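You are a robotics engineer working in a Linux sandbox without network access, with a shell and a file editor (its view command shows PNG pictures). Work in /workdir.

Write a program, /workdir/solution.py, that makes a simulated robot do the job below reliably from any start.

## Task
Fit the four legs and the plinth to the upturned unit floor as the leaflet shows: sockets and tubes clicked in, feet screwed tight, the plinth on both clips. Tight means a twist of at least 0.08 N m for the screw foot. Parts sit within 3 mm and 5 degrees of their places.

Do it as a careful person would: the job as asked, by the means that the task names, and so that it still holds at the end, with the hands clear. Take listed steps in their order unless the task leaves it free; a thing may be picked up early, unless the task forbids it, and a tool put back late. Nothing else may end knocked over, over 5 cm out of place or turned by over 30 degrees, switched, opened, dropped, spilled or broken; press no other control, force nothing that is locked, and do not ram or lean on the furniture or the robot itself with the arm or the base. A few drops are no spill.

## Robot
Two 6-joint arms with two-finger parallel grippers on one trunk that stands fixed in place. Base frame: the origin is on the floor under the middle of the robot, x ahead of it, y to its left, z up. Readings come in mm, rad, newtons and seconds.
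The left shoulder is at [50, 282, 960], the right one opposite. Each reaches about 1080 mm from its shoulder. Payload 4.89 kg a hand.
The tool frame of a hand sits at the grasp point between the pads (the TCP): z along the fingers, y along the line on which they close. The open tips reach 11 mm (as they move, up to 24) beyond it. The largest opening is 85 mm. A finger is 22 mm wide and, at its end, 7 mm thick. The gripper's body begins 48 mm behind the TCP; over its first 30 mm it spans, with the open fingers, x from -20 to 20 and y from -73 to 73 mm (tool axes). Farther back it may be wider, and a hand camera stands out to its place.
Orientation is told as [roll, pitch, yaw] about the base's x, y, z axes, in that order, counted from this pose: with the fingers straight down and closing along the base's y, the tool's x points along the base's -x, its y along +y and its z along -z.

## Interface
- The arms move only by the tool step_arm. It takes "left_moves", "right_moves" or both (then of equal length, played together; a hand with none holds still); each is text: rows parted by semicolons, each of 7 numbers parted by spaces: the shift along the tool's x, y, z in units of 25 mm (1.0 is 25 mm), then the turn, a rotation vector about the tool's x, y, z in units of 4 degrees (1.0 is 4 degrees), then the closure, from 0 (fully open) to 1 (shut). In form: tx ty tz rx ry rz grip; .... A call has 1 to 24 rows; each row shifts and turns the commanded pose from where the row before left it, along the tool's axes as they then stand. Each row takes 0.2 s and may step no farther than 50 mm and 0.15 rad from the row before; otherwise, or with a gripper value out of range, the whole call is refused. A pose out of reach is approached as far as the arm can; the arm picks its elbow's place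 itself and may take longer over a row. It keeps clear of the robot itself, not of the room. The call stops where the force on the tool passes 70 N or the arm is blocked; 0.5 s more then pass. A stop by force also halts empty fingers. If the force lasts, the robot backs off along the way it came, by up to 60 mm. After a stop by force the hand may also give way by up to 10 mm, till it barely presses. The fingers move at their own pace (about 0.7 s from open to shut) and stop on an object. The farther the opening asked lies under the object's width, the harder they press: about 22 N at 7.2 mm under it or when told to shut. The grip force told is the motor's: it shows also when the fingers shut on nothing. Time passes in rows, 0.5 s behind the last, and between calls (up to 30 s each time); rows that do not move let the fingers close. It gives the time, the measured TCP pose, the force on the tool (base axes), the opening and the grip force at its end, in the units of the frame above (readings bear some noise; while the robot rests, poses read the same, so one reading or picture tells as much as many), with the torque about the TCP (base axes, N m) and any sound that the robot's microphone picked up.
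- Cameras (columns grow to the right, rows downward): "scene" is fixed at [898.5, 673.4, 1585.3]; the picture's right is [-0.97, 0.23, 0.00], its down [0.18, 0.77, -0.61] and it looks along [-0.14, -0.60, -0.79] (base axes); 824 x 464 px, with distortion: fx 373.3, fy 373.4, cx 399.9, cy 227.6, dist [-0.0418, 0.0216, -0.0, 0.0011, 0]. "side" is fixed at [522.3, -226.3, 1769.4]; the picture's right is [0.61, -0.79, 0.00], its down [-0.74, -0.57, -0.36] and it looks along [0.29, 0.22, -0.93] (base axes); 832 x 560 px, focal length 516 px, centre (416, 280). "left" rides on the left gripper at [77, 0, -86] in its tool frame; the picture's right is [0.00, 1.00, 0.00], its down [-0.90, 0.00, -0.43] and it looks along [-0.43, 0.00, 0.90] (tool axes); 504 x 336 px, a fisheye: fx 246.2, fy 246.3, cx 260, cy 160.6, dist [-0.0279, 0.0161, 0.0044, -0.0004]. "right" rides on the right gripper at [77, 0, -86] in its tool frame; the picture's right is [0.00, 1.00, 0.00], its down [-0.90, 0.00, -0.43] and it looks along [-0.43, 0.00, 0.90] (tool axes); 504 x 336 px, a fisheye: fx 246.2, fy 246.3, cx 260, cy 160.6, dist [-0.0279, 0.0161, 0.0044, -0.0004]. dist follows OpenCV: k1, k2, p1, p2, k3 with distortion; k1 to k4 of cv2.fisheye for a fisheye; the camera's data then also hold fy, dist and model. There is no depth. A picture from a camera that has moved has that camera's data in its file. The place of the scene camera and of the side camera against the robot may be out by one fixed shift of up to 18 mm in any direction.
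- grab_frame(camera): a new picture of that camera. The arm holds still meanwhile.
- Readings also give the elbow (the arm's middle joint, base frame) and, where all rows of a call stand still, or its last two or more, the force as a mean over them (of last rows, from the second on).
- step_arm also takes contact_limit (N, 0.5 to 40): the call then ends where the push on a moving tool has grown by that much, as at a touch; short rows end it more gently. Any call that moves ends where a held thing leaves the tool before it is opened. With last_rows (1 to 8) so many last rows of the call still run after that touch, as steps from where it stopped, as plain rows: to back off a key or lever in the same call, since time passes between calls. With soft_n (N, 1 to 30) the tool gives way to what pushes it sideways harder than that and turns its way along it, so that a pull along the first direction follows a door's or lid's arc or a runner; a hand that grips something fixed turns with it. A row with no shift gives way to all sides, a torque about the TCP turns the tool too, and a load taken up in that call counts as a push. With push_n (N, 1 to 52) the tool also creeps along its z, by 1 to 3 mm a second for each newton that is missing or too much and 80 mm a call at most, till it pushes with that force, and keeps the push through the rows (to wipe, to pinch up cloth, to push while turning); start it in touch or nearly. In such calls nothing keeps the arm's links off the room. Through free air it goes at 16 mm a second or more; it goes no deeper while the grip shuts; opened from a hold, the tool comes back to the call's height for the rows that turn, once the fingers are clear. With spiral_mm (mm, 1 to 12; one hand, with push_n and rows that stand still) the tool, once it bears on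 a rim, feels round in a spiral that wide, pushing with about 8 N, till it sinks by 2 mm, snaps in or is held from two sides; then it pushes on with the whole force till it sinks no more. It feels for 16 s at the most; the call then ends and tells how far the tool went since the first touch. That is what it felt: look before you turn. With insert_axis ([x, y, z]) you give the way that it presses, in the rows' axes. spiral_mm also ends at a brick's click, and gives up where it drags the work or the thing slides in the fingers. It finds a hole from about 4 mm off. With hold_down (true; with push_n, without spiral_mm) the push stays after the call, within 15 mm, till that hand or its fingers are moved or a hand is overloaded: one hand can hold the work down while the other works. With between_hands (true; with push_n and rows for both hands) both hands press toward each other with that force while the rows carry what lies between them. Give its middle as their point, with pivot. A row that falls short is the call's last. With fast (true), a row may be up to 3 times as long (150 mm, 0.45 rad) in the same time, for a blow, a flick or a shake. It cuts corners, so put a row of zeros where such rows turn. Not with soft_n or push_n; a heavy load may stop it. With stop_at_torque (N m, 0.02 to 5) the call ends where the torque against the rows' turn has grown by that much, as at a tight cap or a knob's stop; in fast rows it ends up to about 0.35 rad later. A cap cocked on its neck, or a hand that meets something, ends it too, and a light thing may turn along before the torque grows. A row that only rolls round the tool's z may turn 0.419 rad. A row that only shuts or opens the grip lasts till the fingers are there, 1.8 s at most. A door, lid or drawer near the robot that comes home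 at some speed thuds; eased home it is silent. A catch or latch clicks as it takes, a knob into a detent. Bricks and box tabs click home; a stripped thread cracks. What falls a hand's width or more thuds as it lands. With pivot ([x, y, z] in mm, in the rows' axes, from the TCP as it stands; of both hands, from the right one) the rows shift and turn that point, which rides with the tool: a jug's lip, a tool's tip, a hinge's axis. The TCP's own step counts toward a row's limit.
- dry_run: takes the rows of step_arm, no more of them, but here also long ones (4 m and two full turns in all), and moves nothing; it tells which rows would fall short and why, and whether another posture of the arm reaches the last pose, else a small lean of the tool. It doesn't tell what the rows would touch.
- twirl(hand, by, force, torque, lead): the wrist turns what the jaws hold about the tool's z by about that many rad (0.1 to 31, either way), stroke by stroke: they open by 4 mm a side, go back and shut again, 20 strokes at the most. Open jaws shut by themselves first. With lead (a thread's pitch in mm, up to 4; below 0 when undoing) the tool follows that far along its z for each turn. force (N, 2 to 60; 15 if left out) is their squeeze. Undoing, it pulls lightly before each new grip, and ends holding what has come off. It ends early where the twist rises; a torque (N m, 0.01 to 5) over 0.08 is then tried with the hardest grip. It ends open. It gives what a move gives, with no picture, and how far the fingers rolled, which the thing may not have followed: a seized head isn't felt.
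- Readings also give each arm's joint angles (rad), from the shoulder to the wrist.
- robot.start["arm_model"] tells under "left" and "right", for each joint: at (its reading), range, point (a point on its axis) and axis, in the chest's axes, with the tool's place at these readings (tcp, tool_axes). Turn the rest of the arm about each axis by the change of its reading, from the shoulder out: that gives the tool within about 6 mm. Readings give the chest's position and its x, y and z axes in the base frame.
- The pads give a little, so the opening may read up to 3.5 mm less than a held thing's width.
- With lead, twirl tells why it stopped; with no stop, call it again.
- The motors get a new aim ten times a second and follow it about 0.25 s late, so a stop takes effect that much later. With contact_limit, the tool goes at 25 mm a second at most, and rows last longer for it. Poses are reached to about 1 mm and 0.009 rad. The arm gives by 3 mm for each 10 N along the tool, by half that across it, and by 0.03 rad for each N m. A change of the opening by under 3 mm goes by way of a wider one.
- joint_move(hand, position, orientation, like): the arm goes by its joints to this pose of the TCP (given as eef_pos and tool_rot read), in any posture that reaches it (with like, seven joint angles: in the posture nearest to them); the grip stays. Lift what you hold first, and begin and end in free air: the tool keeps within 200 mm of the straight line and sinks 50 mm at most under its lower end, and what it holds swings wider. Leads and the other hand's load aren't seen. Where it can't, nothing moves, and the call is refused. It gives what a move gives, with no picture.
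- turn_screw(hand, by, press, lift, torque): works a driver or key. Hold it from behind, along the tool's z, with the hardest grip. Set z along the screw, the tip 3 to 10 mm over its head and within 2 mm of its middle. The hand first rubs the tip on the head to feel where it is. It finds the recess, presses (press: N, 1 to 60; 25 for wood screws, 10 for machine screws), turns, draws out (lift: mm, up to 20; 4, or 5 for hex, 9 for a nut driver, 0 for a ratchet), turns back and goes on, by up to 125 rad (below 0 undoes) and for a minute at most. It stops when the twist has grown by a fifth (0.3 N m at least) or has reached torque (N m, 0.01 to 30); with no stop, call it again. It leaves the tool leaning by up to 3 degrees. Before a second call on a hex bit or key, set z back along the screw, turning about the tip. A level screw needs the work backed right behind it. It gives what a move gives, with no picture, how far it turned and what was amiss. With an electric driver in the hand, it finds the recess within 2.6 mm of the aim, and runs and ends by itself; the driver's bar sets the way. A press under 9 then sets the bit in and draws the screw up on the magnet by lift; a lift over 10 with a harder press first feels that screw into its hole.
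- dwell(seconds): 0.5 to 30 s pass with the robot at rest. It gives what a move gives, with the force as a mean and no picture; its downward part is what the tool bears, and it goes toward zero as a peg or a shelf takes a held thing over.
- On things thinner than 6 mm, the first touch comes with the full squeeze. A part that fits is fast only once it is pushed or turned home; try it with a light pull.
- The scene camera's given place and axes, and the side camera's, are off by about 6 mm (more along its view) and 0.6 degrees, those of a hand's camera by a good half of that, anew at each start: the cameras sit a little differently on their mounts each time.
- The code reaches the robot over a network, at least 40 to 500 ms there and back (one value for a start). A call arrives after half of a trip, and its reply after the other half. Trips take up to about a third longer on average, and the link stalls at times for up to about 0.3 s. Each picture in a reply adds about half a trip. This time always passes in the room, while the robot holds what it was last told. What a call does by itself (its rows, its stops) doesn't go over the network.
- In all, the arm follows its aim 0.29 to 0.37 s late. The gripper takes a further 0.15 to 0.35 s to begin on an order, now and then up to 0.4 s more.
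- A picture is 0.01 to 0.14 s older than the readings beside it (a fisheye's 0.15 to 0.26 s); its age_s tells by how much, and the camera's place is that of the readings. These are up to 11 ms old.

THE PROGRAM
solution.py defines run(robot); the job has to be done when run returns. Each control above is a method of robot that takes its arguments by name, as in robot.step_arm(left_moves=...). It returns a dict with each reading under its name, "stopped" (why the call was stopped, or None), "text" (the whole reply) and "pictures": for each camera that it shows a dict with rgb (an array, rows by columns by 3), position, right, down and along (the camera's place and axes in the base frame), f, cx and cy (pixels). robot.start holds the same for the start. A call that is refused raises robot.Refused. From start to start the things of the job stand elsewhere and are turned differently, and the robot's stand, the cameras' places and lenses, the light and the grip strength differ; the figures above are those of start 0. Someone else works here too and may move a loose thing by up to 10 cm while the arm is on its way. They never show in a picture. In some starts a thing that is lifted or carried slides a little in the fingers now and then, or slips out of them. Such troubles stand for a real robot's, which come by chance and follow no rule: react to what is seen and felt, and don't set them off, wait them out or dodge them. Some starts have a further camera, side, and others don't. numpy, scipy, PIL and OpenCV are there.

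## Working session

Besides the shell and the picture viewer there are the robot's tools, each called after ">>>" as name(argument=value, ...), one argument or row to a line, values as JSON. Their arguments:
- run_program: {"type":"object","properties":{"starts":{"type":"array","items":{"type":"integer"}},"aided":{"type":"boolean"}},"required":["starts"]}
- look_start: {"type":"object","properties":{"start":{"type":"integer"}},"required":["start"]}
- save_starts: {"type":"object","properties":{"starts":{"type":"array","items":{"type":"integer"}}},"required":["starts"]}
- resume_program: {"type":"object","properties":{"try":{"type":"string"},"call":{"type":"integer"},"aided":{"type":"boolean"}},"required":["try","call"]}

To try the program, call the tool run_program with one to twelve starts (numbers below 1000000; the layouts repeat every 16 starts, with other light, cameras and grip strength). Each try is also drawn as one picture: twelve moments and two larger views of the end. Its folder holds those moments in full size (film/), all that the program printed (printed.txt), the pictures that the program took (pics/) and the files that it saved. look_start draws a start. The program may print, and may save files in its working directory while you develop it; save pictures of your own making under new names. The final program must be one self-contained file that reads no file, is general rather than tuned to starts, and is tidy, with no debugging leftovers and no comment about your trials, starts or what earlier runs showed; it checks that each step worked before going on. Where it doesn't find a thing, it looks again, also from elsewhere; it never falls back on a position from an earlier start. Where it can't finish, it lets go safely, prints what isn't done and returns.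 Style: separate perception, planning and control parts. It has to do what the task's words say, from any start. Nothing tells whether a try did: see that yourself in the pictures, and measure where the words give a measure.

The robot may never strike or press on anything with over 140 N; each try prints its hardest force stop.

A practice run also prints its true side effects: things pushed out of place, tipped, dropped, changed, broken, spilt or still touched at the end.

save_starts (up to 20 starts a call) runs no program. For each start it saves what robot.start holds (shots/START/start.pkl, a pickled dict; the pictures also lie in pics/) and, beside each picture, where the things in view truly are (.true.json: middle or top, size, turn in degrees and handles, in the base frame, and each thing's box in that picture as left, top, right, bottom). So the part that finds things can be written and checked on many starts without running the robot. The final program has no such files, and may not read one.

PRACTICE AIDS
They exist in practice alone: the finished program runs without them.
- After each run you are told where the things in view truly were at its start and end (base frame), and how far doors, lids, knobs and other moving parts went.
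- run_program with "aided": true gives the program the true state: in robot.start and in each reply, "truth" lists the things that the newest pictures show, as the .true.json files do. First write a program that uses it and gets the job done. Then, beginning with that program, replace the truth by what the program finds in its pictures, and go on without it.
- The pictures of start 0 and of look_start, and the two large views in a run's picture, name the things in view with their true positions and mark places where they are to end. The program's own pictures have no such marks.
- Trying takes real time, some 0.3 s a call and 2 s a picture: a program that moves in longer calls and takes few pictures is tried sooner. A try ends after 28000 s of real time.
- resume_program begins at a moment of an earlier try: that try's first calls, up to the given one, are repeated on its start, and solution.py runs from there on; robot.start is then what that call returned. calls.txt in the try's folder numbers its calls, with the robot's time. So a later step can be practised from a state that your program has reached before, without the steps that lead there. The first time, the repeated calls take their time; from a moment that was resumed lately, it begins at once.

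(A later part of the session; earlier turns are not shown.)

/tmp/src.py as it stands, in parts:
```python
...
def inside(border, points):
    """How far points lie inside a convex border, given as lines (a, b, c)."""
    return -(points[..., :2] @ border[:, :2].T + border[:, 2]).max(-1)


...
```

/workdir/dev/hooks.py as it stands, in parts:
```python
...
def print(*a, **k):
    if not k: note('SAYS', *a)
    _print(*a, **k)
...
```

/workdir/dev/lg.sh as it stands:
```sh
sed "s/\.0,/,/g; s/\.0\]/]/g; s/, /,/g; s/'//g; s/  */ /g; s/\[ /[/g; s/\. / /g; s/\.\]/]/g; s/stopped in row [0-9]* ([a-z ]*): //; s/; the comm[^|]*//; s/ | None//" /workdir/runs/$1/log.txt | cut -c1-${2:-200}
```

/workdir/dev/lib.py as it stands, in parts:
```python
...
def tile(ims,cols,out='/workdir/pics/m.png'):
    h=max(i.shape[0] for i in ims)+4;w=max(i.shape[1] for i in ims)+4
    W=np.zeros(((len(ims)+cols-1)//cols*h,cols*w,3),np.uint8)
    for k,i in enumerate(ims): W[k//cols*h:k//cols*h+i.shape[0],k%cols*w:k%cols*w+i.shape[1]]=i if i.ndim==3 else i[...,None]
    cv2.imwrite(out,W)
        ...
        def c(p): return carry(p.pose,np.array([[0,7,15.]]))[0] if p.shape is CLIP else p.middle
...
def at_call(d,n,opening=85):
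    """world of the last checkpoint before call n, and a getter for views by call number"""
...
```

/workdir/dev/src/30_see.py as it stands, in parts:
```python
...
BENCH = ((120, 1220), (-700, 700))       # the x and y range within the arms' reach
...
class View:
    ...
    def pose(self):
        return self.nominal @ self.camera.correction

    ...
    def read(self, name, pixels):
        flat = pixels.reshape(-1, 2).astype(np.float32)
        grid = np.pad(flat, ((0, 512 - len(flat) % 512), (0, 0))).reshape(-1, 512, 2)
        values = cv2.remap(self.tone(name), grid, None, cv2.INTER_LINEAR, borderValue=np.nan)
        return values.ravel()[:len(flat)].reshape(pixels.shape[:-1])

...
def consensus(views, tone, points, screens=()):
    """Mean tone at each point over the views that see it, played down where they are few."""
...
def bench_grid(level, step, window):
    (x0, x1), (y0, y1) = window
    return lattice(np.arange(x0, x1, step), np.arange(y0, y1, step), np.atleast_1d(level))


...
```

```bash
cd /workdir; sed -n 330,611p dev/src/60_job.py; cat dev/ck.py dev/hooks.py dev/lib.py
```

```text
            way = (hand.place - start)[:3, 3] * (1, 1, 0)
            world.move_panel(dragged(world.panel.pose, leg, [way / 10] * 10)[-1] @ inverse(world.panel.pose))
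            hand.grip(grasp.opening)
            hand.rise(60)
            views = self.look_at(world.panel.pose[:3, 3], 3, height=310)
            if not seek_panel(views, world):
                raise Failure("the panel is not to be seen where it was")

    # ---- the feet

    def grip_foot(self, strokes, yaw, level):
        hand = strokes.hand
        hand.grip(WIDTH[FOOT] + ROOMS[0])
        hand.follow(strokes.arc(strokes.yaw, yaw, (level, level)))
        hand.arrive(strokes.at(yaw, level), 0.8)
        hand.close_on(FOOT, WIDTH[FOOT])

    def take_foot(self, strokes, level):
        """Comes down round a foot and grips it, first crosswise, which sets the leg upright."""
        hand, crosswise = strokes.hand, strokes.first - 85 * DEG
        hand.set_opening(WIDTH[FOOT] + ROOMS[0])
        self.travel(hand, strokes.at(crosswise, level + 32))
        if hand.feel(strokes.at(crosswise, level)):
            raise Failure("the fingers met something on their way to a foot")
        self.grip_foot(strokes, crosswise, level)
        self.grip_foot(strokes, strokes.first, level)

    def turn_foot(self, strokes, most, level=0.0):
        """Turns the gripped foot down its thread, by an angle or to the stroke's end; returns how far."""
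        if strokes.yaw - strokes.last < min(most, 20 * DEG):
            self.grip_foot(strokes, strokes.first, level)
        start = strokes.yaw
        angle = min(most, start - strokes.last)
        levels = level - 0.3, max(level - PITCH * angle / (2 * np.pi), 0) - 0.3
        strokes.hand.follow(strokes.arc(start, start - angle, levels, np.clip(angle / 8, 0.02, 0.2)))
        return angle

    def leave_foot(self, strokes):
        strokes.hand.grip(WIDTH[FOOT] + ROOMS[0])
        strokes.hand.rise(40, 20)

    def tighten(self, leg):
        """Screws a foot down till the wrist feels the twist asked for at the end of three turns running."""
        world = self.world
        strokes, twists, turns = plan_strokes(self.hands, leg, world), [0.0], 0.0
        level = float(np.clip(world.fitted[FOOT, leg].pose[2, 3] - strokes.seat[2, 3], 0, THREAD))
        self.take_foot(strokes, level)
        while level > 1.5 or min(twists[-3:]) < TIGHT:
            if turns > THREAD / PITCH + 2:
                raise Failure("a foot turns without coming tight")
            turned = self.turn_foot(strokes, 20 * DEG if twists[-1] >= TIGHT else 90 * DEG, level) / (2 * np.pi)
            twists.append(strokes.hand.read("moment")[2])
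            turns, level = turns + turned, max(level - PITCH * turned, 0)
            world.fit(FOOT, leg, raised(world.seat(FOOT, leg), level))
        self.leave_foot(strokes)
        self.check_foot(leg, strokes.hand)
        self.tight.add(leg)

    def check_foot(self, leg, hand):
        """Looks whether a foot has gone all the way down."""
        world = self.world
        foot = find_on_leg(FOOT, leg, self.look_at(world.fitted[FOOT, leg].middle, 3, [hand]), world)
        if foot is None:
            raise Failure("a foot is not to be seen on its leg")
        level = (foot.pose - world.seated(FOOT, leg))[2, 3]
        world.fit(FOOT, leg, raised(world.seat(FOOT, leg), level if level > 2.2 else 0))
        if level > 2.2:
            raise Failure("a foot is not all the way down")

    def clip_angle(self, leg, hand):
        """How far clockwise a leg has to turn for its clip to face outward; a little below zero if it is past."""
        world, clip = self.world, self.world.fitted[CLIP, leg]
        views = self.look_at(carry(clip.pose, np.array([[0, 40, 24.0]]))[0], 3, [hand], 215)
        clip.pose, agreement = find_tongue(clip, views, world.things([clip]))
        if agreement < 0.4:
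            raise Failure("a clip is not to be seen on its leg")
        return (heading(inverse(world.panel.pose) @ clip.pose) + FACING) % (2 * np.pi) - FACING

    def face_clip(self, leg):
        """Turns a whole leg on by its tight foot, which takes the clip along, till the tongue points outward."""
        strokes, clip = plan_strokes(self.hands, leg, self.world), self.world.fitted[CLIP, leg]
        angle = self.clip_angle(leg, strokes.hand)
        if angle < FACING:
            return self.faced.add(leg)
        angle -= 0.5 * DEG if angle < 20 * DEG else 10 * DEG
        clip.pose = clip.pose @ turn(Z, -angle)
        self.take_foot(strokes, 0)
        while angle > 0.5 * DEG:
            angle -= self.turn_foot(strokes, angle)
        self.leave_foot(strokes)

    # ---- the plinth

    def tip_out(self, plinth, grasp):
        """Tips the plinth in its stand with loose fingers, closes a skewed pinch on it and works it out."""
        hand = grasp.hand
        tipped, *stations = plan_tip_out(plinth, grasp)
        hand.grip(grasp.width + ROOMS[0] + 4)
        hand.follow(line(hand.place, tipped, 3, 0.04))
        hand.arrive(tipped)
        hand.close_on(PLINTH, grasp.width, grasp.room)
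        least = hand.opening - 2.5
        for station in stations:
            hand.hoist(station)
            if hand.opening < least:
                raise Failure("the plinth slides in the fingers")
            least = grasp.width - 4
        grasp.source = plinth.pose @ shift(0, -110 * np.sign(grasp.tool[1, 2]), self.world.table - plinth.pose[2, 3])
        grasp.tool, grasp.square, grasp.room = raised(grasp.square, 2), None, ROOMS[0]

    def bring_plinth(self, hand):
        """Takes the held plinth in front of the legs, where the other hand's camera checks how it hangs."""
        world, grasp, other = self.world, hand.grasp, self.other(hand)
        if apart(hand.load.pose, world.panel.pose @ PLINTH_READY) > 30:
            run_in = plan_run_in(grasp, world)
            self.travel(hand, run_in[0])
            if hand.follow(through(run_in, 20), contact_limit=6):
                raise Failure("the plinth met something on its way to the legs")
        hand.arrive(world.panel.pose @ PLINTH_READY @ grasp.tool)
        views = self.look_at(carry(world.panel.pose, np.array([[0, 100, 70.0]]))[0], 3, [other])
        self.active = hand
        if not follow_panel(views, world, other.partner):
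            raise Failure("the panel is not where it was")
        pose = follow_plinth(hand.load, views, world.things() + hand.bulk(hand.place), hand.place)
        if pose is None:
            raise Failure("the plinth is not to be seen in the hand")
        grasp.tool = inverse(pose) @ hand.place
        hand.arrive(world.panel.pose @ PLINTH_READY @ grasp.tool, 0.8)

    def hang_plinth(self, hand):
        """Lays the plinth against the tongues and lowers its pockets over them."""
        world = self.world

        def at(out, height):
            return world.panel.pose @ shift(0, out, height) @ PLINTH_SEAT @ hand.grasp.tool

        def offset():
            return (inverse(world.seated(PLINTH, None)) @ hand.load.pose)[:3, 3]

        hand.feel(at(-3, PLINTH_READY[2, 3]), 2.0, 1.0)
        out = float(np.clip(offset()[1] + 0.3, -2, 1))
        hand.feel(at(out, 4), 6.0, 2.5)
        if offset()[2] > 6:
            hand.press(6, 3)
        hand.feel(at(offset()[1], -3), 4.0, 1.2)
        if offset()[2] > 3:
            raise Failure("the plinth did not go down onto the clips")
        world.fit(PLINTH, None, PLINTH_SEAT)
        self.let_go(hand)

    def fit_plinth(self):
        if self.carrier is None:
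            plinth = self.world.stock(PLINTH)[0]
            grasp = plan_plinth(self.hands, plinth, self.world)
            if grasp is None:
                self.look_again(plinth.middle)
                raise Failure("the plinth is out of reach")
            self.take(plinth, grasp)
            self.lift(grasp.hand)
        self.carrier.grasp.tries += 1
        self.bring_plinth(self.carrier)
        self.hang_plinth(self.carrier)

    def inspect(self):
        """A last look at the whole; what isn't in its place is taken up again."""
        world = self.world
        views, plinth = self.check_panel(), world.fitted[PLINTH, None]
        pose = follow_plinth(plinth, views, world.things([plinth]))
        if pose is not None and apart(pose @ shift(*PLINTH.middle), shift(*plinth.middle)) < 4:
            self.inspected = True
            return
        del world.fitted[PLINTH, None]
        world.loose += [] if pose is None else [Thing(PLINTH, pose, views)]
        raise Failure("the plinth is not in its place")

    # ---- the whole job

    def open_steps(self):
        """The steps that are still to do, in the leaflet's order: (what it is, the shape it takes, how it is done)."""
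        world = self.world
        if world is None or world.work_area is None:
            yield "find the panel and the parts", None, self.survey
            return
        for shape in SEAT_LEVEL:
            legs = [leg for kind, leg in PLACES if kind is shape]
            for leg in sorted(legs, key=lambda leg: -round((world.first_place @ world.seat(shape, leg))[0, 3])):
                if (shape, leg) not in world.fitted:
                    yield f"fit the {shape.name} of leg {leg + 1}", shape, partial(self.fit_part, shape, leg)
                if shape is FOOT and leg not in self.tight:
                    yield f"tighten the foot of leg {leg + 1}", None, partial(self.tighten, leg)
                if shape is FOOT and leg in FRONT_LEGS and leg not in self.faced:
                    yield f"turn the clip of leg {leg + 1} outward", None, partial(self.face_clip, leg)
            if shape is SOCKET and self.drags_left:
                yield "bring the panel within reach", None, self.draw_panel_near
        if (PLINTH, None) not in world.fitted:
            yield "hang the plinth on its clips", PLINTH, self.fit_plinth
        if not self.inspected:
            yield "check the finished work", None, self.inspect

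    def do(self, shape, action):
        """One try at a step, once the hands and the stock are ready for it."""
        hand = self.carrier
        self.note_partners()
        if hand and (hand.grasp.shape is not shape or hand.grasp.tries >= 3):
            self.set_down(hand)
        elif shape and not hand and not self.world.stock(shape):
            self.check_panel()
            self.search()
        else:
            action()

    def get_clear(self):
        """Opens the fingers unless they hold a loose part, and takes them up and away from the work."""
        hand = self.carrier or self.active
        self.link.play({hand: []}, rest=3)
        if hand.grasp and not hand.holds(hand.grasp.width):
            hand.grasp = None
        if hand.grasp and hand.grasp.shape is PLINTH:
            hand.rise(max(self.world.table + 50 - hand.load.pose[2, 3], 0), 5, contact_limit=20)
            return
        if not hand.grasp:
            hand.grip(min(hand.opening + 16, FULL_OPENING))
        hand.rise(max(self.world.table + 230 - hand.place[2, 3], 0), contact_limit=20)

    def recover(self):
        """Finds out how things stand after a setback."""
        world, place = self.world, (self.carrier or self.active).place
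        if world is None or world.work_area is None:
            return
        world.tried.append(place)
        self.get_clear()
        if self.carrier and self.carrier.grasp.shape is PLINTH:
            return
        if world.panel.distance(place[None, :3, 3] * (1, 1, 0) + world.table * Z)[0] < 60:
            self.check_panel()
        self.look_again(place[:3, 3])
        if not self.carrier and any(self.missing(shape) > 0 for shape in STOCK):
            self.check_panel()
        if not self.carrier and any(self.missing(shape) > 0 for shape in STOCK):
            self.search()

    def attempt(self, action, *arguments):
        """Does something; tells of a failure and returns whether there was none."""
        try:
            action(*arguments)
        except Failure as trouble:
            print(f"Setback: {trouble}")
            return False
        return True

    def assemble(self):
        tries = {}
        while step := next(self.open_steps(), None):
            name, shape, action = step
            tries[name] = tries.get(name, 0) + 1
            if tries[name] > MOST_TRIES:
                break
            if not self.attempt(self.do, shape, action):
                any(self.attempt(self.recover) for _ in range(3))

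    def put_down_here(self, hand):
        """Lowers the held part onto whatever is under it, and lets go."""
        drop = carry(hand.load.pose, hand.grasp.shape.rim)[:, 2].min() - self.world.table
        hand.feel(raised(hand.place, -drop - 3), 3.0, 5.0)
        self.let_go(hand)

    def stand_down(self):
        """Leaves nothing in the hands, and takes them clear of the work."""
        for way in (self.set_down, self.set_down, self.put_down_here):
            if self.carrier and not self.attempt(way, self.carrier):
                self.attempt(self.get_clear)
        for hand in (self.active, self.other(self.active)):
            if self.world and not hand.grasp:
                self.attempt(self.park, hand)


def run(robot):
    fitter = Fitter(robot)
    fitter.assemble()
    fitter.stand_down()
    left = [name for name, _, _ in fitter.open_steps()]
    print("Not done: " + "; ".join(left) if left else "Done: the four legs and the plinth are fitted.")

import pickle as _pk, copy as _cp
_SH = {k.name: k for k in (SOCKET, TUBE, FOOT, CLIP, PANEL, PLINTH, HOLDER, HAND)}
def _pack(t): return t and (t.shape.name if t.shape.name in _SH else (t.shape.solids[0].low, t.shape.solids[0].high), t.pose.copy())
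def _unpack(p): return p and Thing(_SH[p[0]] if isinstance(p[0], str) else Shape('board', 'white', (Box(*p[0]),)), p[1])
def save_state(path, w, cams, extra):
    d = {k: v for k, v in vars(w).items() if k not in ('panel', 'holder', 'loose', 'fitted', 'boards', 'views')}
    _pk.dump((_pack(w.panel), _pack(w.holder), [_pack(t) for t in w.loose], [_pack(t) for t in w.boards],
              {(s.name, l): _pack(t) for (s, l), t in w.fitted.items()}, d, [(c.correction, c.white) for c in cams], extra), open(path, 'wb'))
def load_state(path, cams):
    p, h, l, b, f, d, cs, extra = _pk.load(open(path, 'rb'))
    w = World(_unpack(p)); vars(w).update(d); w.holder = _unpack(h); w.loose = [_unpack(t) for t in l]; w.boards = [_unpack(t) for t in b]
    w.fitted = {(_SH[s], k): _unpack(t) for (s, k), t in f.items()}
    for c, (a, b) in zip(cams, cs): c.correction, c.white = a, b
    return w, extra


# ---------------- dev hooks
import pickle as _pk, time as _tm, traceback as _tb
np.set_printoptions(precision=2, suppress=True, linewidth=200)
_log = open('log.txt', 'w'); _S = {'truth': {}, 'calls': 0, 't': 0}
def note(*a):
    print(f"[{_S['calls']} t{_S['t']:.0f}]", *a, file=_log, flush=True)
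class _Spy:
    def __init__(s, r): s.r = r; s.Refused = r.Refused; s.start = r.start
    def __getattr__(s, n):
        f = getattr(s.r, n)
        def g(**k):
            out = f(**k); _S['calls'] += 1; _S['t'] = out.get('t', _S['t'])
            if out.get('truth') and n == 'grab_frame': _S['truth'] = out['truth']
            if out.get('stopped') or out.get('heard') or 'out of reach' in out.get('text', ''):
                note('  !', str(out.get('stopped'))[:90], '|', out.get('heard'), '| REACH' * ('out of reach' in out['text']))
            return out
        return g
def _err(part):
    c = carry(part.pose, np.array([[0, 7, 15.] if part.shape is CLIP else [0, -4, 70.]]))[0] if part.shape in (CLIP, PLINTH) else part.middle
    ts = [t for t in _S['truth'] if t['name'].split()[-1] == part.shape.name]
    if not ts: return f'{part.shape.name} at {c.round()} T{slant(part.pose)/DEG:.0f}'
    t = min(ts, key=lambda t: length(c - t['centre']))
    y = f" dyaw{wrap(heading(part.pose) - t['yaw'] * DEG) / DEG:.1f}" if part.shape in (CLIP, PANEL, PLINTH) else ''
    return f"{part.shape.name} {c.round()} err{(c - t['centre']).round(1)} T{slant(part.pose)/DEG:.0f}/{t['tilt']}{y}"
def _wrap(owner, name, after=None, before=None):
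    f = owner[name] if isinstance(owner, dict) else getattr(owner, name)
    def g(*a, **k):
        if before: before(*a, **k)
        out = f(*a, **k)
        if after: after(out, *a, **k)
        return out
    if isinstance(owner, dict): owner[name] = g
    else: setattr(owner, name, g)
G = globals()
_wrap(Scout, 'survey', lambda o, s: note('survey', _err(s.world.panel), len(s.world.loose), [_err(p) for p in s.world.loose if p.merit < .55]))
_wrap(Fitter, 'reach_for', before=lambda s, p, g: note('PICK', p.shape.name, p.middle.round(), f'T{slant(p.pose)/DEG:.0f}', g.hand.name, 'lean', round(np.arcsin(-g.tool[2, 0]) / DEG), 'cost', round(g.cost, 1), 'open', g.opening))
_wrap(G, 'follow_part', lambda o, p, v, w: note('  see', o, _err(p)))
_wrap(G, 'follow_panel', lambda o, v, w, *a: note('  panel', o, _err(w.panel)))
_wrap(G, 'follow_held', lambda o, p, t, *a: note('  held', _err(p), '->', _err(Thing(p.shape, o)).split('err')[-1]))
_wrap(Hand, 'press', lambda o, h, *a: note('  press', h.place[:3, 3].round(1), h.read('wrist_force'), h.opening))
_wrap(Scout, 'look_again', lambda o, s, p: note('  again', p.round(), [s.missing(k) for k in STOCK], [_err(q) for q in s.world.loose if length(q.middle - p) < 250 and (slant(q.pose) > .1 or q.merit < .6)]))
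_wrap(Scout, 'search', lambda o, s: note('  search', [s.missing(k) for k in STOCK], [_err(q) for q in s.world.loose if slant(q.pose) > .1]))
_wrap(Scout, 'check_panel', lambda o, s: note('  checked', _err(s.world.panel), ' '.join(k.name[0] + str(l) for k, l in s.world.fitted)))
_wrap(G, 'find_on_leg', lambda o, k, l, *a: note('   onleg', k.name, l, o and (round(o.merit, 2), _err(o))))
_wrap(G, 'follow_plinth', lambda o, p, *a: note('  plinth', _err(p), '->', o is not None and _err(Thing(PLINTH, o))))
_wrap(G, 'plan_drag', lambda o, *a: o and note('DRAG', o[0], o[2]))
_wrap(G, 'seek_panel', lambda o, v, w: note('  seek', o, _err(w.panel), apart(w.panel.pose, w.first_place), heading(inverse(w.first_place) @ w.panel.pose) / DEG))
_wrap(Fitter, 'set_down', before=lambda s, h, p=None: note('SETDOWN', h.grasp.shape.name, p is not None and p[:3, 3].round()))
_wrap(Hand, 'feel', lambda o, h, p, l=6, *a: l < 5 and note('  feel', l, o, (h.place - p)[:3, 3], h.read('wrist_force')))
def _ck(s, *a):
    if s.world is None or s.world.work_area is None or s.carrier: return
    save_state(f"ck{_S['calls']}.pkl", s.world, [h.camera for h in s.hands], {k: getattr(s, k) for k in ('tight', 'faced', 'drags_left', 'sweeps')} | {'active': s.active.name, 'closure': [h.closure for h in s.hands]})
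_wrap(Fitter, 'do', before=lambda s, *a: (_ck(s), note('STEP', next(s.open_steps())[0])))
def _end(o, s):
    T = {(t['name'], tuple(t['centre'])): t for c in ('scene', 'side') if c in s.link.robot.start['pictures'] for t in s.link.robot.grab_frame(camera=c).get('truth') or []}
    P = [t for t in T.values() if t['name'][-5:] == 'panel']
    if not P: return
    P = shift(*P[0]['centre']) @ turn(Z, P[0]['yaw'] * DEG) @ shift(0, 0, 9); out = []
    for t in T.values():
        k = t['name'].split()[-1]; c = carry(inverse(P), np.array([t['centre']], float))[0]
        if k in ('socket', 'tube', 'foot', 'clip'):
            c[:2] -= min(PANEL.holes, key=lambda h: length(c[:2] - h)); c -= {'socket': (0, 0, 9), 'tube': (0, 0, 67.5), 'foot': (0, 0, 130), 'clip': (0, 7, 45)}[k]
        elif k == 'plinth': c -= (0, 113, 70)
        else: continue
        out.append(f"{k[0]}{c.round(1)}T{t['tilt']}" + (f"y{wrap(t['yaw'] * DEG - heading(P)) / DEG:.0f}" if k in ('clip', 'plinth') else ''))
    note('FINAL', ' '.join(sorted(out)))
_wrap(Fitter, 'stand_down', _end)
RESUME = None
_init = Fitter.__init__
def _resume(s, robot):
    _init(s, robot)
    if RESUME and robot.start['t'] > 1:
        s.world, extra = load_state(RESUME, [h.camera for h in s.hands]); _S['calls'] = int(RESUME.split('ck')[-1][:-4])
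        s.active = s.hands[extra.pop('active') == 'right']
        for h, c in zip(s.hands, extra.pop('closure')): h.closure = c
        vars(s).update(extra)
Fitter.__init__ = _resume
def _clips(o, s, *a):
    _S['truth'] = s.hands[0].link.robot.grab_frame(camera='scene').get('truth') or []
    note('  true', [(t['name'][-4:], t['centre'], t['yaw'], t['tilt']) for t in _S['truth'] if t['name'][-4:] in ('clip', 'foot', 'anel') and t['centre'][2] > 760])
_TW = []
_wrap(Fitter, 'turn_foot', lambda o, s, st, *a: _TW.append(f"{o / DEG:.0f}:{st.hand.read('moment')[2] * 100:.0f}"))
_wrap(Fitter, 'leave_foot', lambda o, s, st: (note('  turns', st.hand.name, round(st.lean / DEG), *_TW), _TW.clear()))
_wrap(Fitter, 'clip_angle', lambda o, s, leg, h: note('  clip', round(o / DEG, 1), _err(s.world.fitted[CLIP, leg])))
_run, _print = run, print
def print(*a, **k):
    if not k: note('SAYS', *a)
    _print(*a, **k)
def run(robot):
    try: _run(_Spy(robot))
    except Exception: note('CRASH', _tb.format_exc())
    note('END')
import glob,pickle,sys,time,warnings
warnings.simplefilter('ignore')
exec(compile(''.join(open(f).read() for f in sorted(glob.glob('/workdir/dev/src/*.py'))),'src','exec'))
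open('/tmp/src.py','w').write(''.join(open(f).read() for f in sorted(glob.glob('/workdir/dev/src/*.py'))))
np.set_printoptions(precision=1,suppress=True,linewidth=170)
def old_survey(d):
    cams={'L':Camera(),'R':Camera()}
    views=[View(pickle.load(open(f'{d}/{h}{k}.pkl','rb'))[0],cams[h],85) for k in range(9) for h in 'LR']
    T=pickle.load(open(f'{d}/truth.pkl','rb')); return views,T
def draw(view,things,scale=2,crop=None,tone=None,others=(),span=3):
    im=view.rgb[...,::-1] if tone is None else np.repeat((np.clip(view.tone(tone),0,1)*255).astype(np.uint8)[...,None],3,2)
    im=(255*(im/255.)**.75).astype(np.uint8); im[view.free==0]=im[view.free==0]//2+np.array([60,0,0],np.uint8)
    im=cv2.resize(im,None,fx=scale,fy=scale,interpolation=cv2.INTER_CUBIC)
    for t in things:
        e=find_edges(view,t,[o for o in list(things)+list(others) if o is not t],span,edge_tone(t.shape,span))
        for u,o in zip(view.project(e.points),e.offset):
            cv2.circle(im,tuple(np.round((u+.5)*scale-.5).astype(int)),1,(0,255,0) if abs(o)<.8 else (0,0,255),-1)
    if crop is not None: im=im[max(0,int(crop[1]*scale)):int(crop[3]*scale),max(0,int(crop[0]*scale)):int(crop[2]*scale)]
    return im
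def tile(ims,cols,out='/workdir/pics/m.png'):
    h=max(i.shape[0] for i in ims)+4;w=max(i.shape[1] for i in ims)+4
    W=np.zeros(((len(ims)+cols-1)//cols*h,cols*w,3),np.uint8)
    for k,i in enumerate(ims): W[k//cols*h:k//cols*h+i.shape[0],k%cols*w:k%cols*w+i.shape[1]]=i if i.ndim==3 else i[...,None]
    cv2.imwrite(out,W)
STARTS=[0,1,2,3,4,6,7,8,9,10,13,14]
def survey_data(s):
    log,T,st=pickle.load(open(f'/workdir/runs/010_start{s}/survey.pkl','rb'))
    cams={'left':Camera(),'right':Camera()}
    seen={}
    for t in T:
        if t: seen[(t['name'],tuple(t['centre']))]=t
    return [View(p,cams[h],w) for h,p,w in log],list(seen.values()),st
def calibrated(s):
    views,T,st=survey_data(s); p=find_panel(views[:14]); balance_white(views,p); a=calibrate(views,p); return views,T,st,p,a
def compare(parts,T):
    out=[]; left=list(parts)
    for t in T:
        n=[k for k in ('socket','tube','foot','clip') if k in t['name']]
        if not n: continue
        def c(p): return carry(p.pose,np.array([[0,7,15.]]))[0] if p.shape is CLIP else p.middle
        p=min(left,key=lambda p:np.linalg.norm(c(p)-t['centre']),default=None)
        if p is None or np.linalg.norm(c(p)-t['centre'])>25: out.append(f"MISS {n[0]} {t['centre']} T{t['tilt']}"); continue
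        left.remove(p); e=c(p)-t['centre']; dt=slant(p.pose)/DEG-t['tilt']; dy=wrap(heading(p.pose)-t['yaw']*DEG)/DEG if p.shape is CLIP and t['tilt']<5 else 0
        if p.shape.name!=n[0] or np.linalg.norm(e)>2.5 or abs(dt)>4 or abs(dy)>4 or p.merit<.6: out.append(f"{n[0]}{'' if p.shape.name==n[0] else '->'+p.shape.name} {[int(x) for x in t['centre']]} T{t['tilt']} e{e.round(1)} dt{dt:.0f} dy{dy:.0f} m{p.merit:.2f}")
    return out+[f'EXTRA {p.shape.name} {p.middle.round()} T{slant(p.pose)/DEG:.0f} m{p.merit:.2f}' for p in left]
import json,os,re
def run_views(d,openings={}):
    """call number -> View, cameras calibrated from the run's survey"""
    cams={'left':Camera(),'right':Camera()}; V={}
    calls=[int(l.split()[0]) for l in open(f'/workdir/runs/{d}/calls.txt') if 'grab_frame' in l]
    files=sorted([f for f in glob.glob(f'/workdir/runs/{d}/pics/*.png') if int(os.path.basename(f).split('_')[0])>0],key=lambda f:int(os.path.basename(f).split('_')[0]))
    for n,f in zip(calls[len(calls)-len(files):],files):
        h=os.path.basename(f)[:-4].split('_')[1]
        if h in cams:
            p=json.load(open(f[:-4]+'.json')); p['rgb']=cv2.imread(f)[...,::-1].copy(); V[int(n)]=(p,h)
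    first=[View(p,cams[h],85) for p,h in [V[k] for k in sorted(V)[:20]]]
    p=find_panel(first[:14]); balance_white(first,p); calibrate(first,p)
    def get(n,opening=85):
        v=View(V[n][0],cams[V[n][1]],opening); v.tool=v.nominal@inverse(CAMERA_ON_TOOL); return v
    return get,first,p
def pic_views(d,cams,opening=85):
    out=[]
    for f in sorted(glob.glob(f'/workdir/runs/{d}/pics/*.png'),key=lambda f:int(os.path.basename(f).split('_')[0])):
        n,h=os.path.basename(f)[:-4].split('_')
        if h in cams and int(n)>0:
            p=json.load(open(f[:-4]+'.json')); p['rgb']=cv2.imread(f)[...,::-1].copy(); out.append(View(p,cams[h],opening))
    return out
exec(open('/workdir/dev/ck.py').read())
def at_call(d,n,opening=85):
    """world of the last checkpoint before call n, and a getter for views by call number"""
    cks=sorted(int(f.split('ck')[-1][:-4]) for f in glob.glob(f'/workdir/runs/{d}/ck*.pkl'))
    cams={'left':Camera(),'right':Camera()}
    w,extra=load_state(f'/workdir/runs/{d}/ck{max(c for c in cks if c<n)}.pkl',list(cams.values()))
    calls=[int(l.split()[0]) for l in open(f'/workdir/runs/{d}/calls.txt') if 'grab_frame' in l]
    files=sorted([f for f in glob.glob(f'/workdir/runs/{d}/pics/*.png') if int(os.path.basename(f).split('_')[0])>0],key=lambda f:int(os.path.basename(f).split('_')[0]))
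    F=dict(zip(calls[len(calls)-len(files):],files))
    def get(k,opening=opening):
        f=F[k]; p=json.load(open(f[:-4]+'.json')); p['rgb']=cv2.imread(f)[...,::-1].copy()
        v=View(p,cams[os.path.basename(f)[:-4].split('_')[1]],opening); v.tool=v.nominal@inverse(CAMERA_ON_TOOL); return v
    get.calls=sorted(k for k in F if F[k][:-4].endswith(("left","right")))
    return w,get
```

```bash
cd /workdir; bash dev/lg.sh 029_start186 220 | head -60; ls runs/029_start186 | head -30; ls runs/029_start186/pics | head -40
```

```text
[0 t0] STEP find the panel and the parts
[37 t70] survey panel [810 50 730] err[-0.3 0.2 -1 ] T0/0 dyaw-0.0 9 []
[37 t70] STEP fit the socket of leg 1
[37 t70] PICK socket [641 391 741] T26 left lean -8 cost 0.9 open 62.0
[41 t88] see True socket [641 391 741] err[-0.2 0.2 0.1] T26/27
[44 t92] see True socket [641 391 741] err[-0.1 0.2 0.1] T27/27
[48 t98] see True socket [642 393 743] err[1 1.6 2 ] T27/27
[53 t107] panel True panel [810 50 730] err[-0.3 0.2 -1 ] T0/0 dyaw-0.0
[53 t107] held socket [883 145 782] err[-0.3 -0.7 -0.3] T0/1 -> [-0.3 -0.7 -0.3] T0/1
[55 t113] ! it sank and bears again,or is held from two sides| snap 
[55 t113] press [882.5 145.6 768.2] [-0.4 -0.1 0.7] 46.4
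[56 t114] feel 4.0 False [0.09 -0.61 0 ] [0.6 -0.2 -0.5]
[59 t118] STEP fit the socket of leg 2
[59 t118] PICK socket [639 278 740] T25 left lean 16 cost 1.0 open 62.0
[63 t128] see True socket [640 278 741] err[-0.5 0.3 -0.5] T26/27
[66 t132] see True socket [640 278 741] err[-0.1 0.2 -0.2] T27/27
[70 t138] see True socket [640 278 741] err[-0 0.2 0.2] T27/27
[75 t147] panel True panel [810 50 730] err[-0.3 0.2 -1 ] T0/0 dyaw-0.0
[75 t147] held socket [882 -45 782] err[-0.1 0.3 -0.5] T0/1 -> [-0.1 0.3 -0.5] T0/1
[77 t154] ! it sank and bears again,or is held from two sides| snap 
[77 t154] press [880.2 -44 769.1] [0.3 -0.1 2 ] 45.6
[78 t155] feel 4.0 False [0.52 -0.06 0 ] [0.7 -0.3 0.5]
[81 t158] STEP fit the socket of leg 3
[81 t158] PICK socket [997 241 740] T2 left lean 24 cost 1.1 open 62.0
[84 t164] see True socket [998 241 740] err[-0.4 0.9 -1.1] T2/0
[87 t168] see True socket [997 241 740] err[-0.6 0.7 -0.7] T2/0
[91 t173] see True socket [997 241 740] err[-0.6 0.9 -0.6] T2/0
[96 t182] panel True panel [810 50 730] err[-0.3 0.2 -1 ] T0/0 dyaw-0.0
[96 t182] held socket [738 145 782] err[-0.2 0.1 -0.9] T0/1 -> [-0.2 0.1 -0.9] T0/1
[98 t189] ! it sank and bears again,or is held from two sides| snap 
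[98 t189] press [734.3 145.3 769.2] [0.3 -0.3 1.3] 46.8
[99 t190] feel 4.0 False [-0 0.09 0 ] [0.5 0.6 0.8]
[102 t194] STEP fit the socket of leg 4
[102 t194] PICK socket [810 248 740] T28 left lean 16 cost 1.3 open 62.0
[105 t199] see True socket [810 248 740] err[0.2 1 -0.8] T28/27
[108 t203] see True socket [810 248 740] err[0.5 0.9 -0.6] T28/27
[112 t208] see True socket [810 248 741] err[0.4 1 0 ] T27/27
[117 t217] panel True panel [810 50 730] err[-0.3 0.2 -1 ] T0/0 dyaw-0.0
[117 t217] held socket [738 -45 782] err[1.7 -0.7 -0.7] T0/4 -> [1.7 -0.7 -0.7] T0/4
[119 t223] ! it sank and bears again,or is held from two sides| snap 
[119 t223] press [736.9 -44.3 769.7] [0 -0.4 1.9] 45.4
[120 t225] ! the force on the tool changed by as much as was asked; the c 
[120 t225] feel 4.0 True [1.05 -0.92 0.1 ] [1.3 -0.9 0.7]
[123 t229] STEP bring the panel within reach
[123 t229] DRAG 1 [-36 0 0]
[123 t229] PICK socket [882 -45 748] T0 right lean 8 cost 0.5 open 62.0
[129 t246] see True socket [882 -45 748] err[0.1 0.4 -0.6] T0/1
[132 t250] see True socket [881 -45 753] err[-0.9 0 4 ] T0/1
[136 t256] see True socket [881 -45 752] err[-1.3 0 3.4] T0/1
[154 t303] panel True panel [786 55 730] err[-0.3 0.2 -1 ] T0/0 dyaw0.2
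[154 t303] panel True panel [786 55 730] err[-0.3 0.2 -1 ] T0/0 dyaw0.2
[154 t303] seek True panel [786 55 730] err[-0.3 0.2 -1 ] T0/0 dyaw0.2 24.44070997894074 -5.716886796027256
[154 t303] STEP bring the panel within reach
[154 t303] STEP fit the tube of leg 1
[154 t303] PICK tube [751 487 781] T1 left lean 0 cost 0.7 open 53.0
[158 t314] see True tube [751 487 781] err[0.4 1.1 -0.9] T1/0
[161 t316] see True tube [752 487 781] err[0.5 1 -0.8] T1/0
[165 t323] see True tube [751 487 781] err[0.4 1 -0.6] T1/0
[170 t334] panel True panel [786 55 730] err[-0.3 0.2 -1 ] T0/0 dyaw0.2
[170 t334] held tube [867 143 853] err[0.2 -0.4 -1.1] T0/0 -> [0.2 -0.4 -1.1] T0/0
calls.txt
ck102.pkl
ck123.pkl
ck154.pkl
ck176.pkl
ck197.pkl
ck218.pkl
ck239.pkl
ck276.pkl
ck316.pkl
ck354.pkl
ck37.pkl
ck393.pkl
ck431.pkl
ck471.pkl
ck509.pkl
ck549.pkl
ck587.pkl
ck59.pkl
ck626.pkl
ck664.pkl
ck704.pkl
ck742.pkl
ck81.pkl
film
film.png
log.txt
pics
printed.txt
solution.py
000_left.json
000_left.png
000_right.json
000_right.png
000_scene.json
000_scene.png
000_side.json
000_side.png
003_left.json
003_left.png
004_right.json
004_right.png
007_left.json
007_left.png
008_right.json
008_right.png
011_left.json
011_left.png
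012_right.json
012_right.png
014_left.json
014_left.png
015_right.json
015_right.png
018_left.json
018_left.png
019_right.json
019_right.png
021_left.json
021_left.png
022_right.json
022_right.png
025_left.json
025_left.png
026_right.json
026_right.png
031_left.json
031_left.png
034_left.json
034_left.png
```

```bash
cd /workdir; cat > dev/q1.py <<'E'
exec(open('/workdir/dev/lib.py').read())
w,get=at_call('029_start186',38)
print(w.table_outline, w.boards, [ (b.pose[:3,3], b.shape.solids) for b in w.boards])
V=[get(k) for k in get.calls[:20]]
print({v.camera for v in V},[c.white for c in {v.camera for v in V}])
pts=bench_grid(w.table,10,BENCH)[:,:,0]
wood=consensus(V,'wood',pts)
im=np.dstack([wood*255,wood*255,(inside(w.table_outline,pts)>0)*255]).astype(np.uint8)
im=cv2.resize(im[::-1,::-1],None,fx=3,fy=3,interpolation=cv2.INTER_NEAREST)
tile([V[2].rgb[...,::-1],V[3].rgb[...,::-1],V[5].rgb[...,::-1],V[7].rgb[...,::-1],im,cv2.resize(cv2.imread('runs/029_start186/pics/000_scene.png'),(504,284))],3)
E
python dev/q1.py
```

```text
[[    0.      1.   -510. ]
 [   -1.      0.    600. ]
 [   -0.7     0.7    70.7]
 [    1.     -0.  -1200. ]
 [    0.7     0.7 -1202.1]
 [   -0.     -1.      0. ]
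 [    0.1    -1.    -47.3]
 [    0.9    -0.4  -934.7]
 [    0.8    -0.6  -748.1]
 [    0.7    -0.7  -593.9]
 [    0.7    -0.7  -606.6]] [Thing(shape=Shape(name='board', tone='white', solids=(Box(low=(np.float64(-163.338626769773), np.float64(-115.6351524323761), -150), high=(np.float64(281.3623367789596), np.float64(207.82298756040223), 3)),), holes=(), marks=()), pose=array([[   0. ,    0.5,   -0.9, 1046.1],
       [  -1. ,    0. ,   -0. ,  -55.2],
       [   0. ,    0.9,    0.5,  819.7],
       [   0. ,    0. ,    0. ,    1. ]]), views=[], merit=1.0), Thing(shape=Shape(name='board', tone='white', solids=(Box(low=(np.float64(-126.81191491500596), np.float64(-144.67744489297928), -150), high=(np.float64(236.78465307604992), np.float64(152.7605146953356), 3)),), holes=(), marks=()), pose=array([[   0. ,    0.5,   -0.9, 1076.5],
       [  -1. ,    0. ,   -0. , -546.4],
       [   0. ,    0.9,    0.5,  844.7],
       [   0. ,    0. ,    0. ,    1. ]]), views=[], merit=1.0)] [(array([1046.1,  -55.2,  819.7]), (Box(low=(np.float64(-163.338626769773), np.float64(-115.6351524323761), -150), high=(np.float64(281.3623367789596), np.float64(207.82298756040223), 3)),)), (array([1076.5, -546.4,  844.7]), (Box(low=(np.float64(-126.81191491500596), np.float64(-144.67744489297928), -150), high=(np.float64(236.78465307604992), np.float64(152.7605146953356), 3)),))]
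{<__main__.Camera object at 0x7fc5bf8e7e00>, <__main__.Camera object at 0x7fc5bf745590>} [array([141.9, 149.4, 155.4]), array([196.7, 194. , 192.2])]
```

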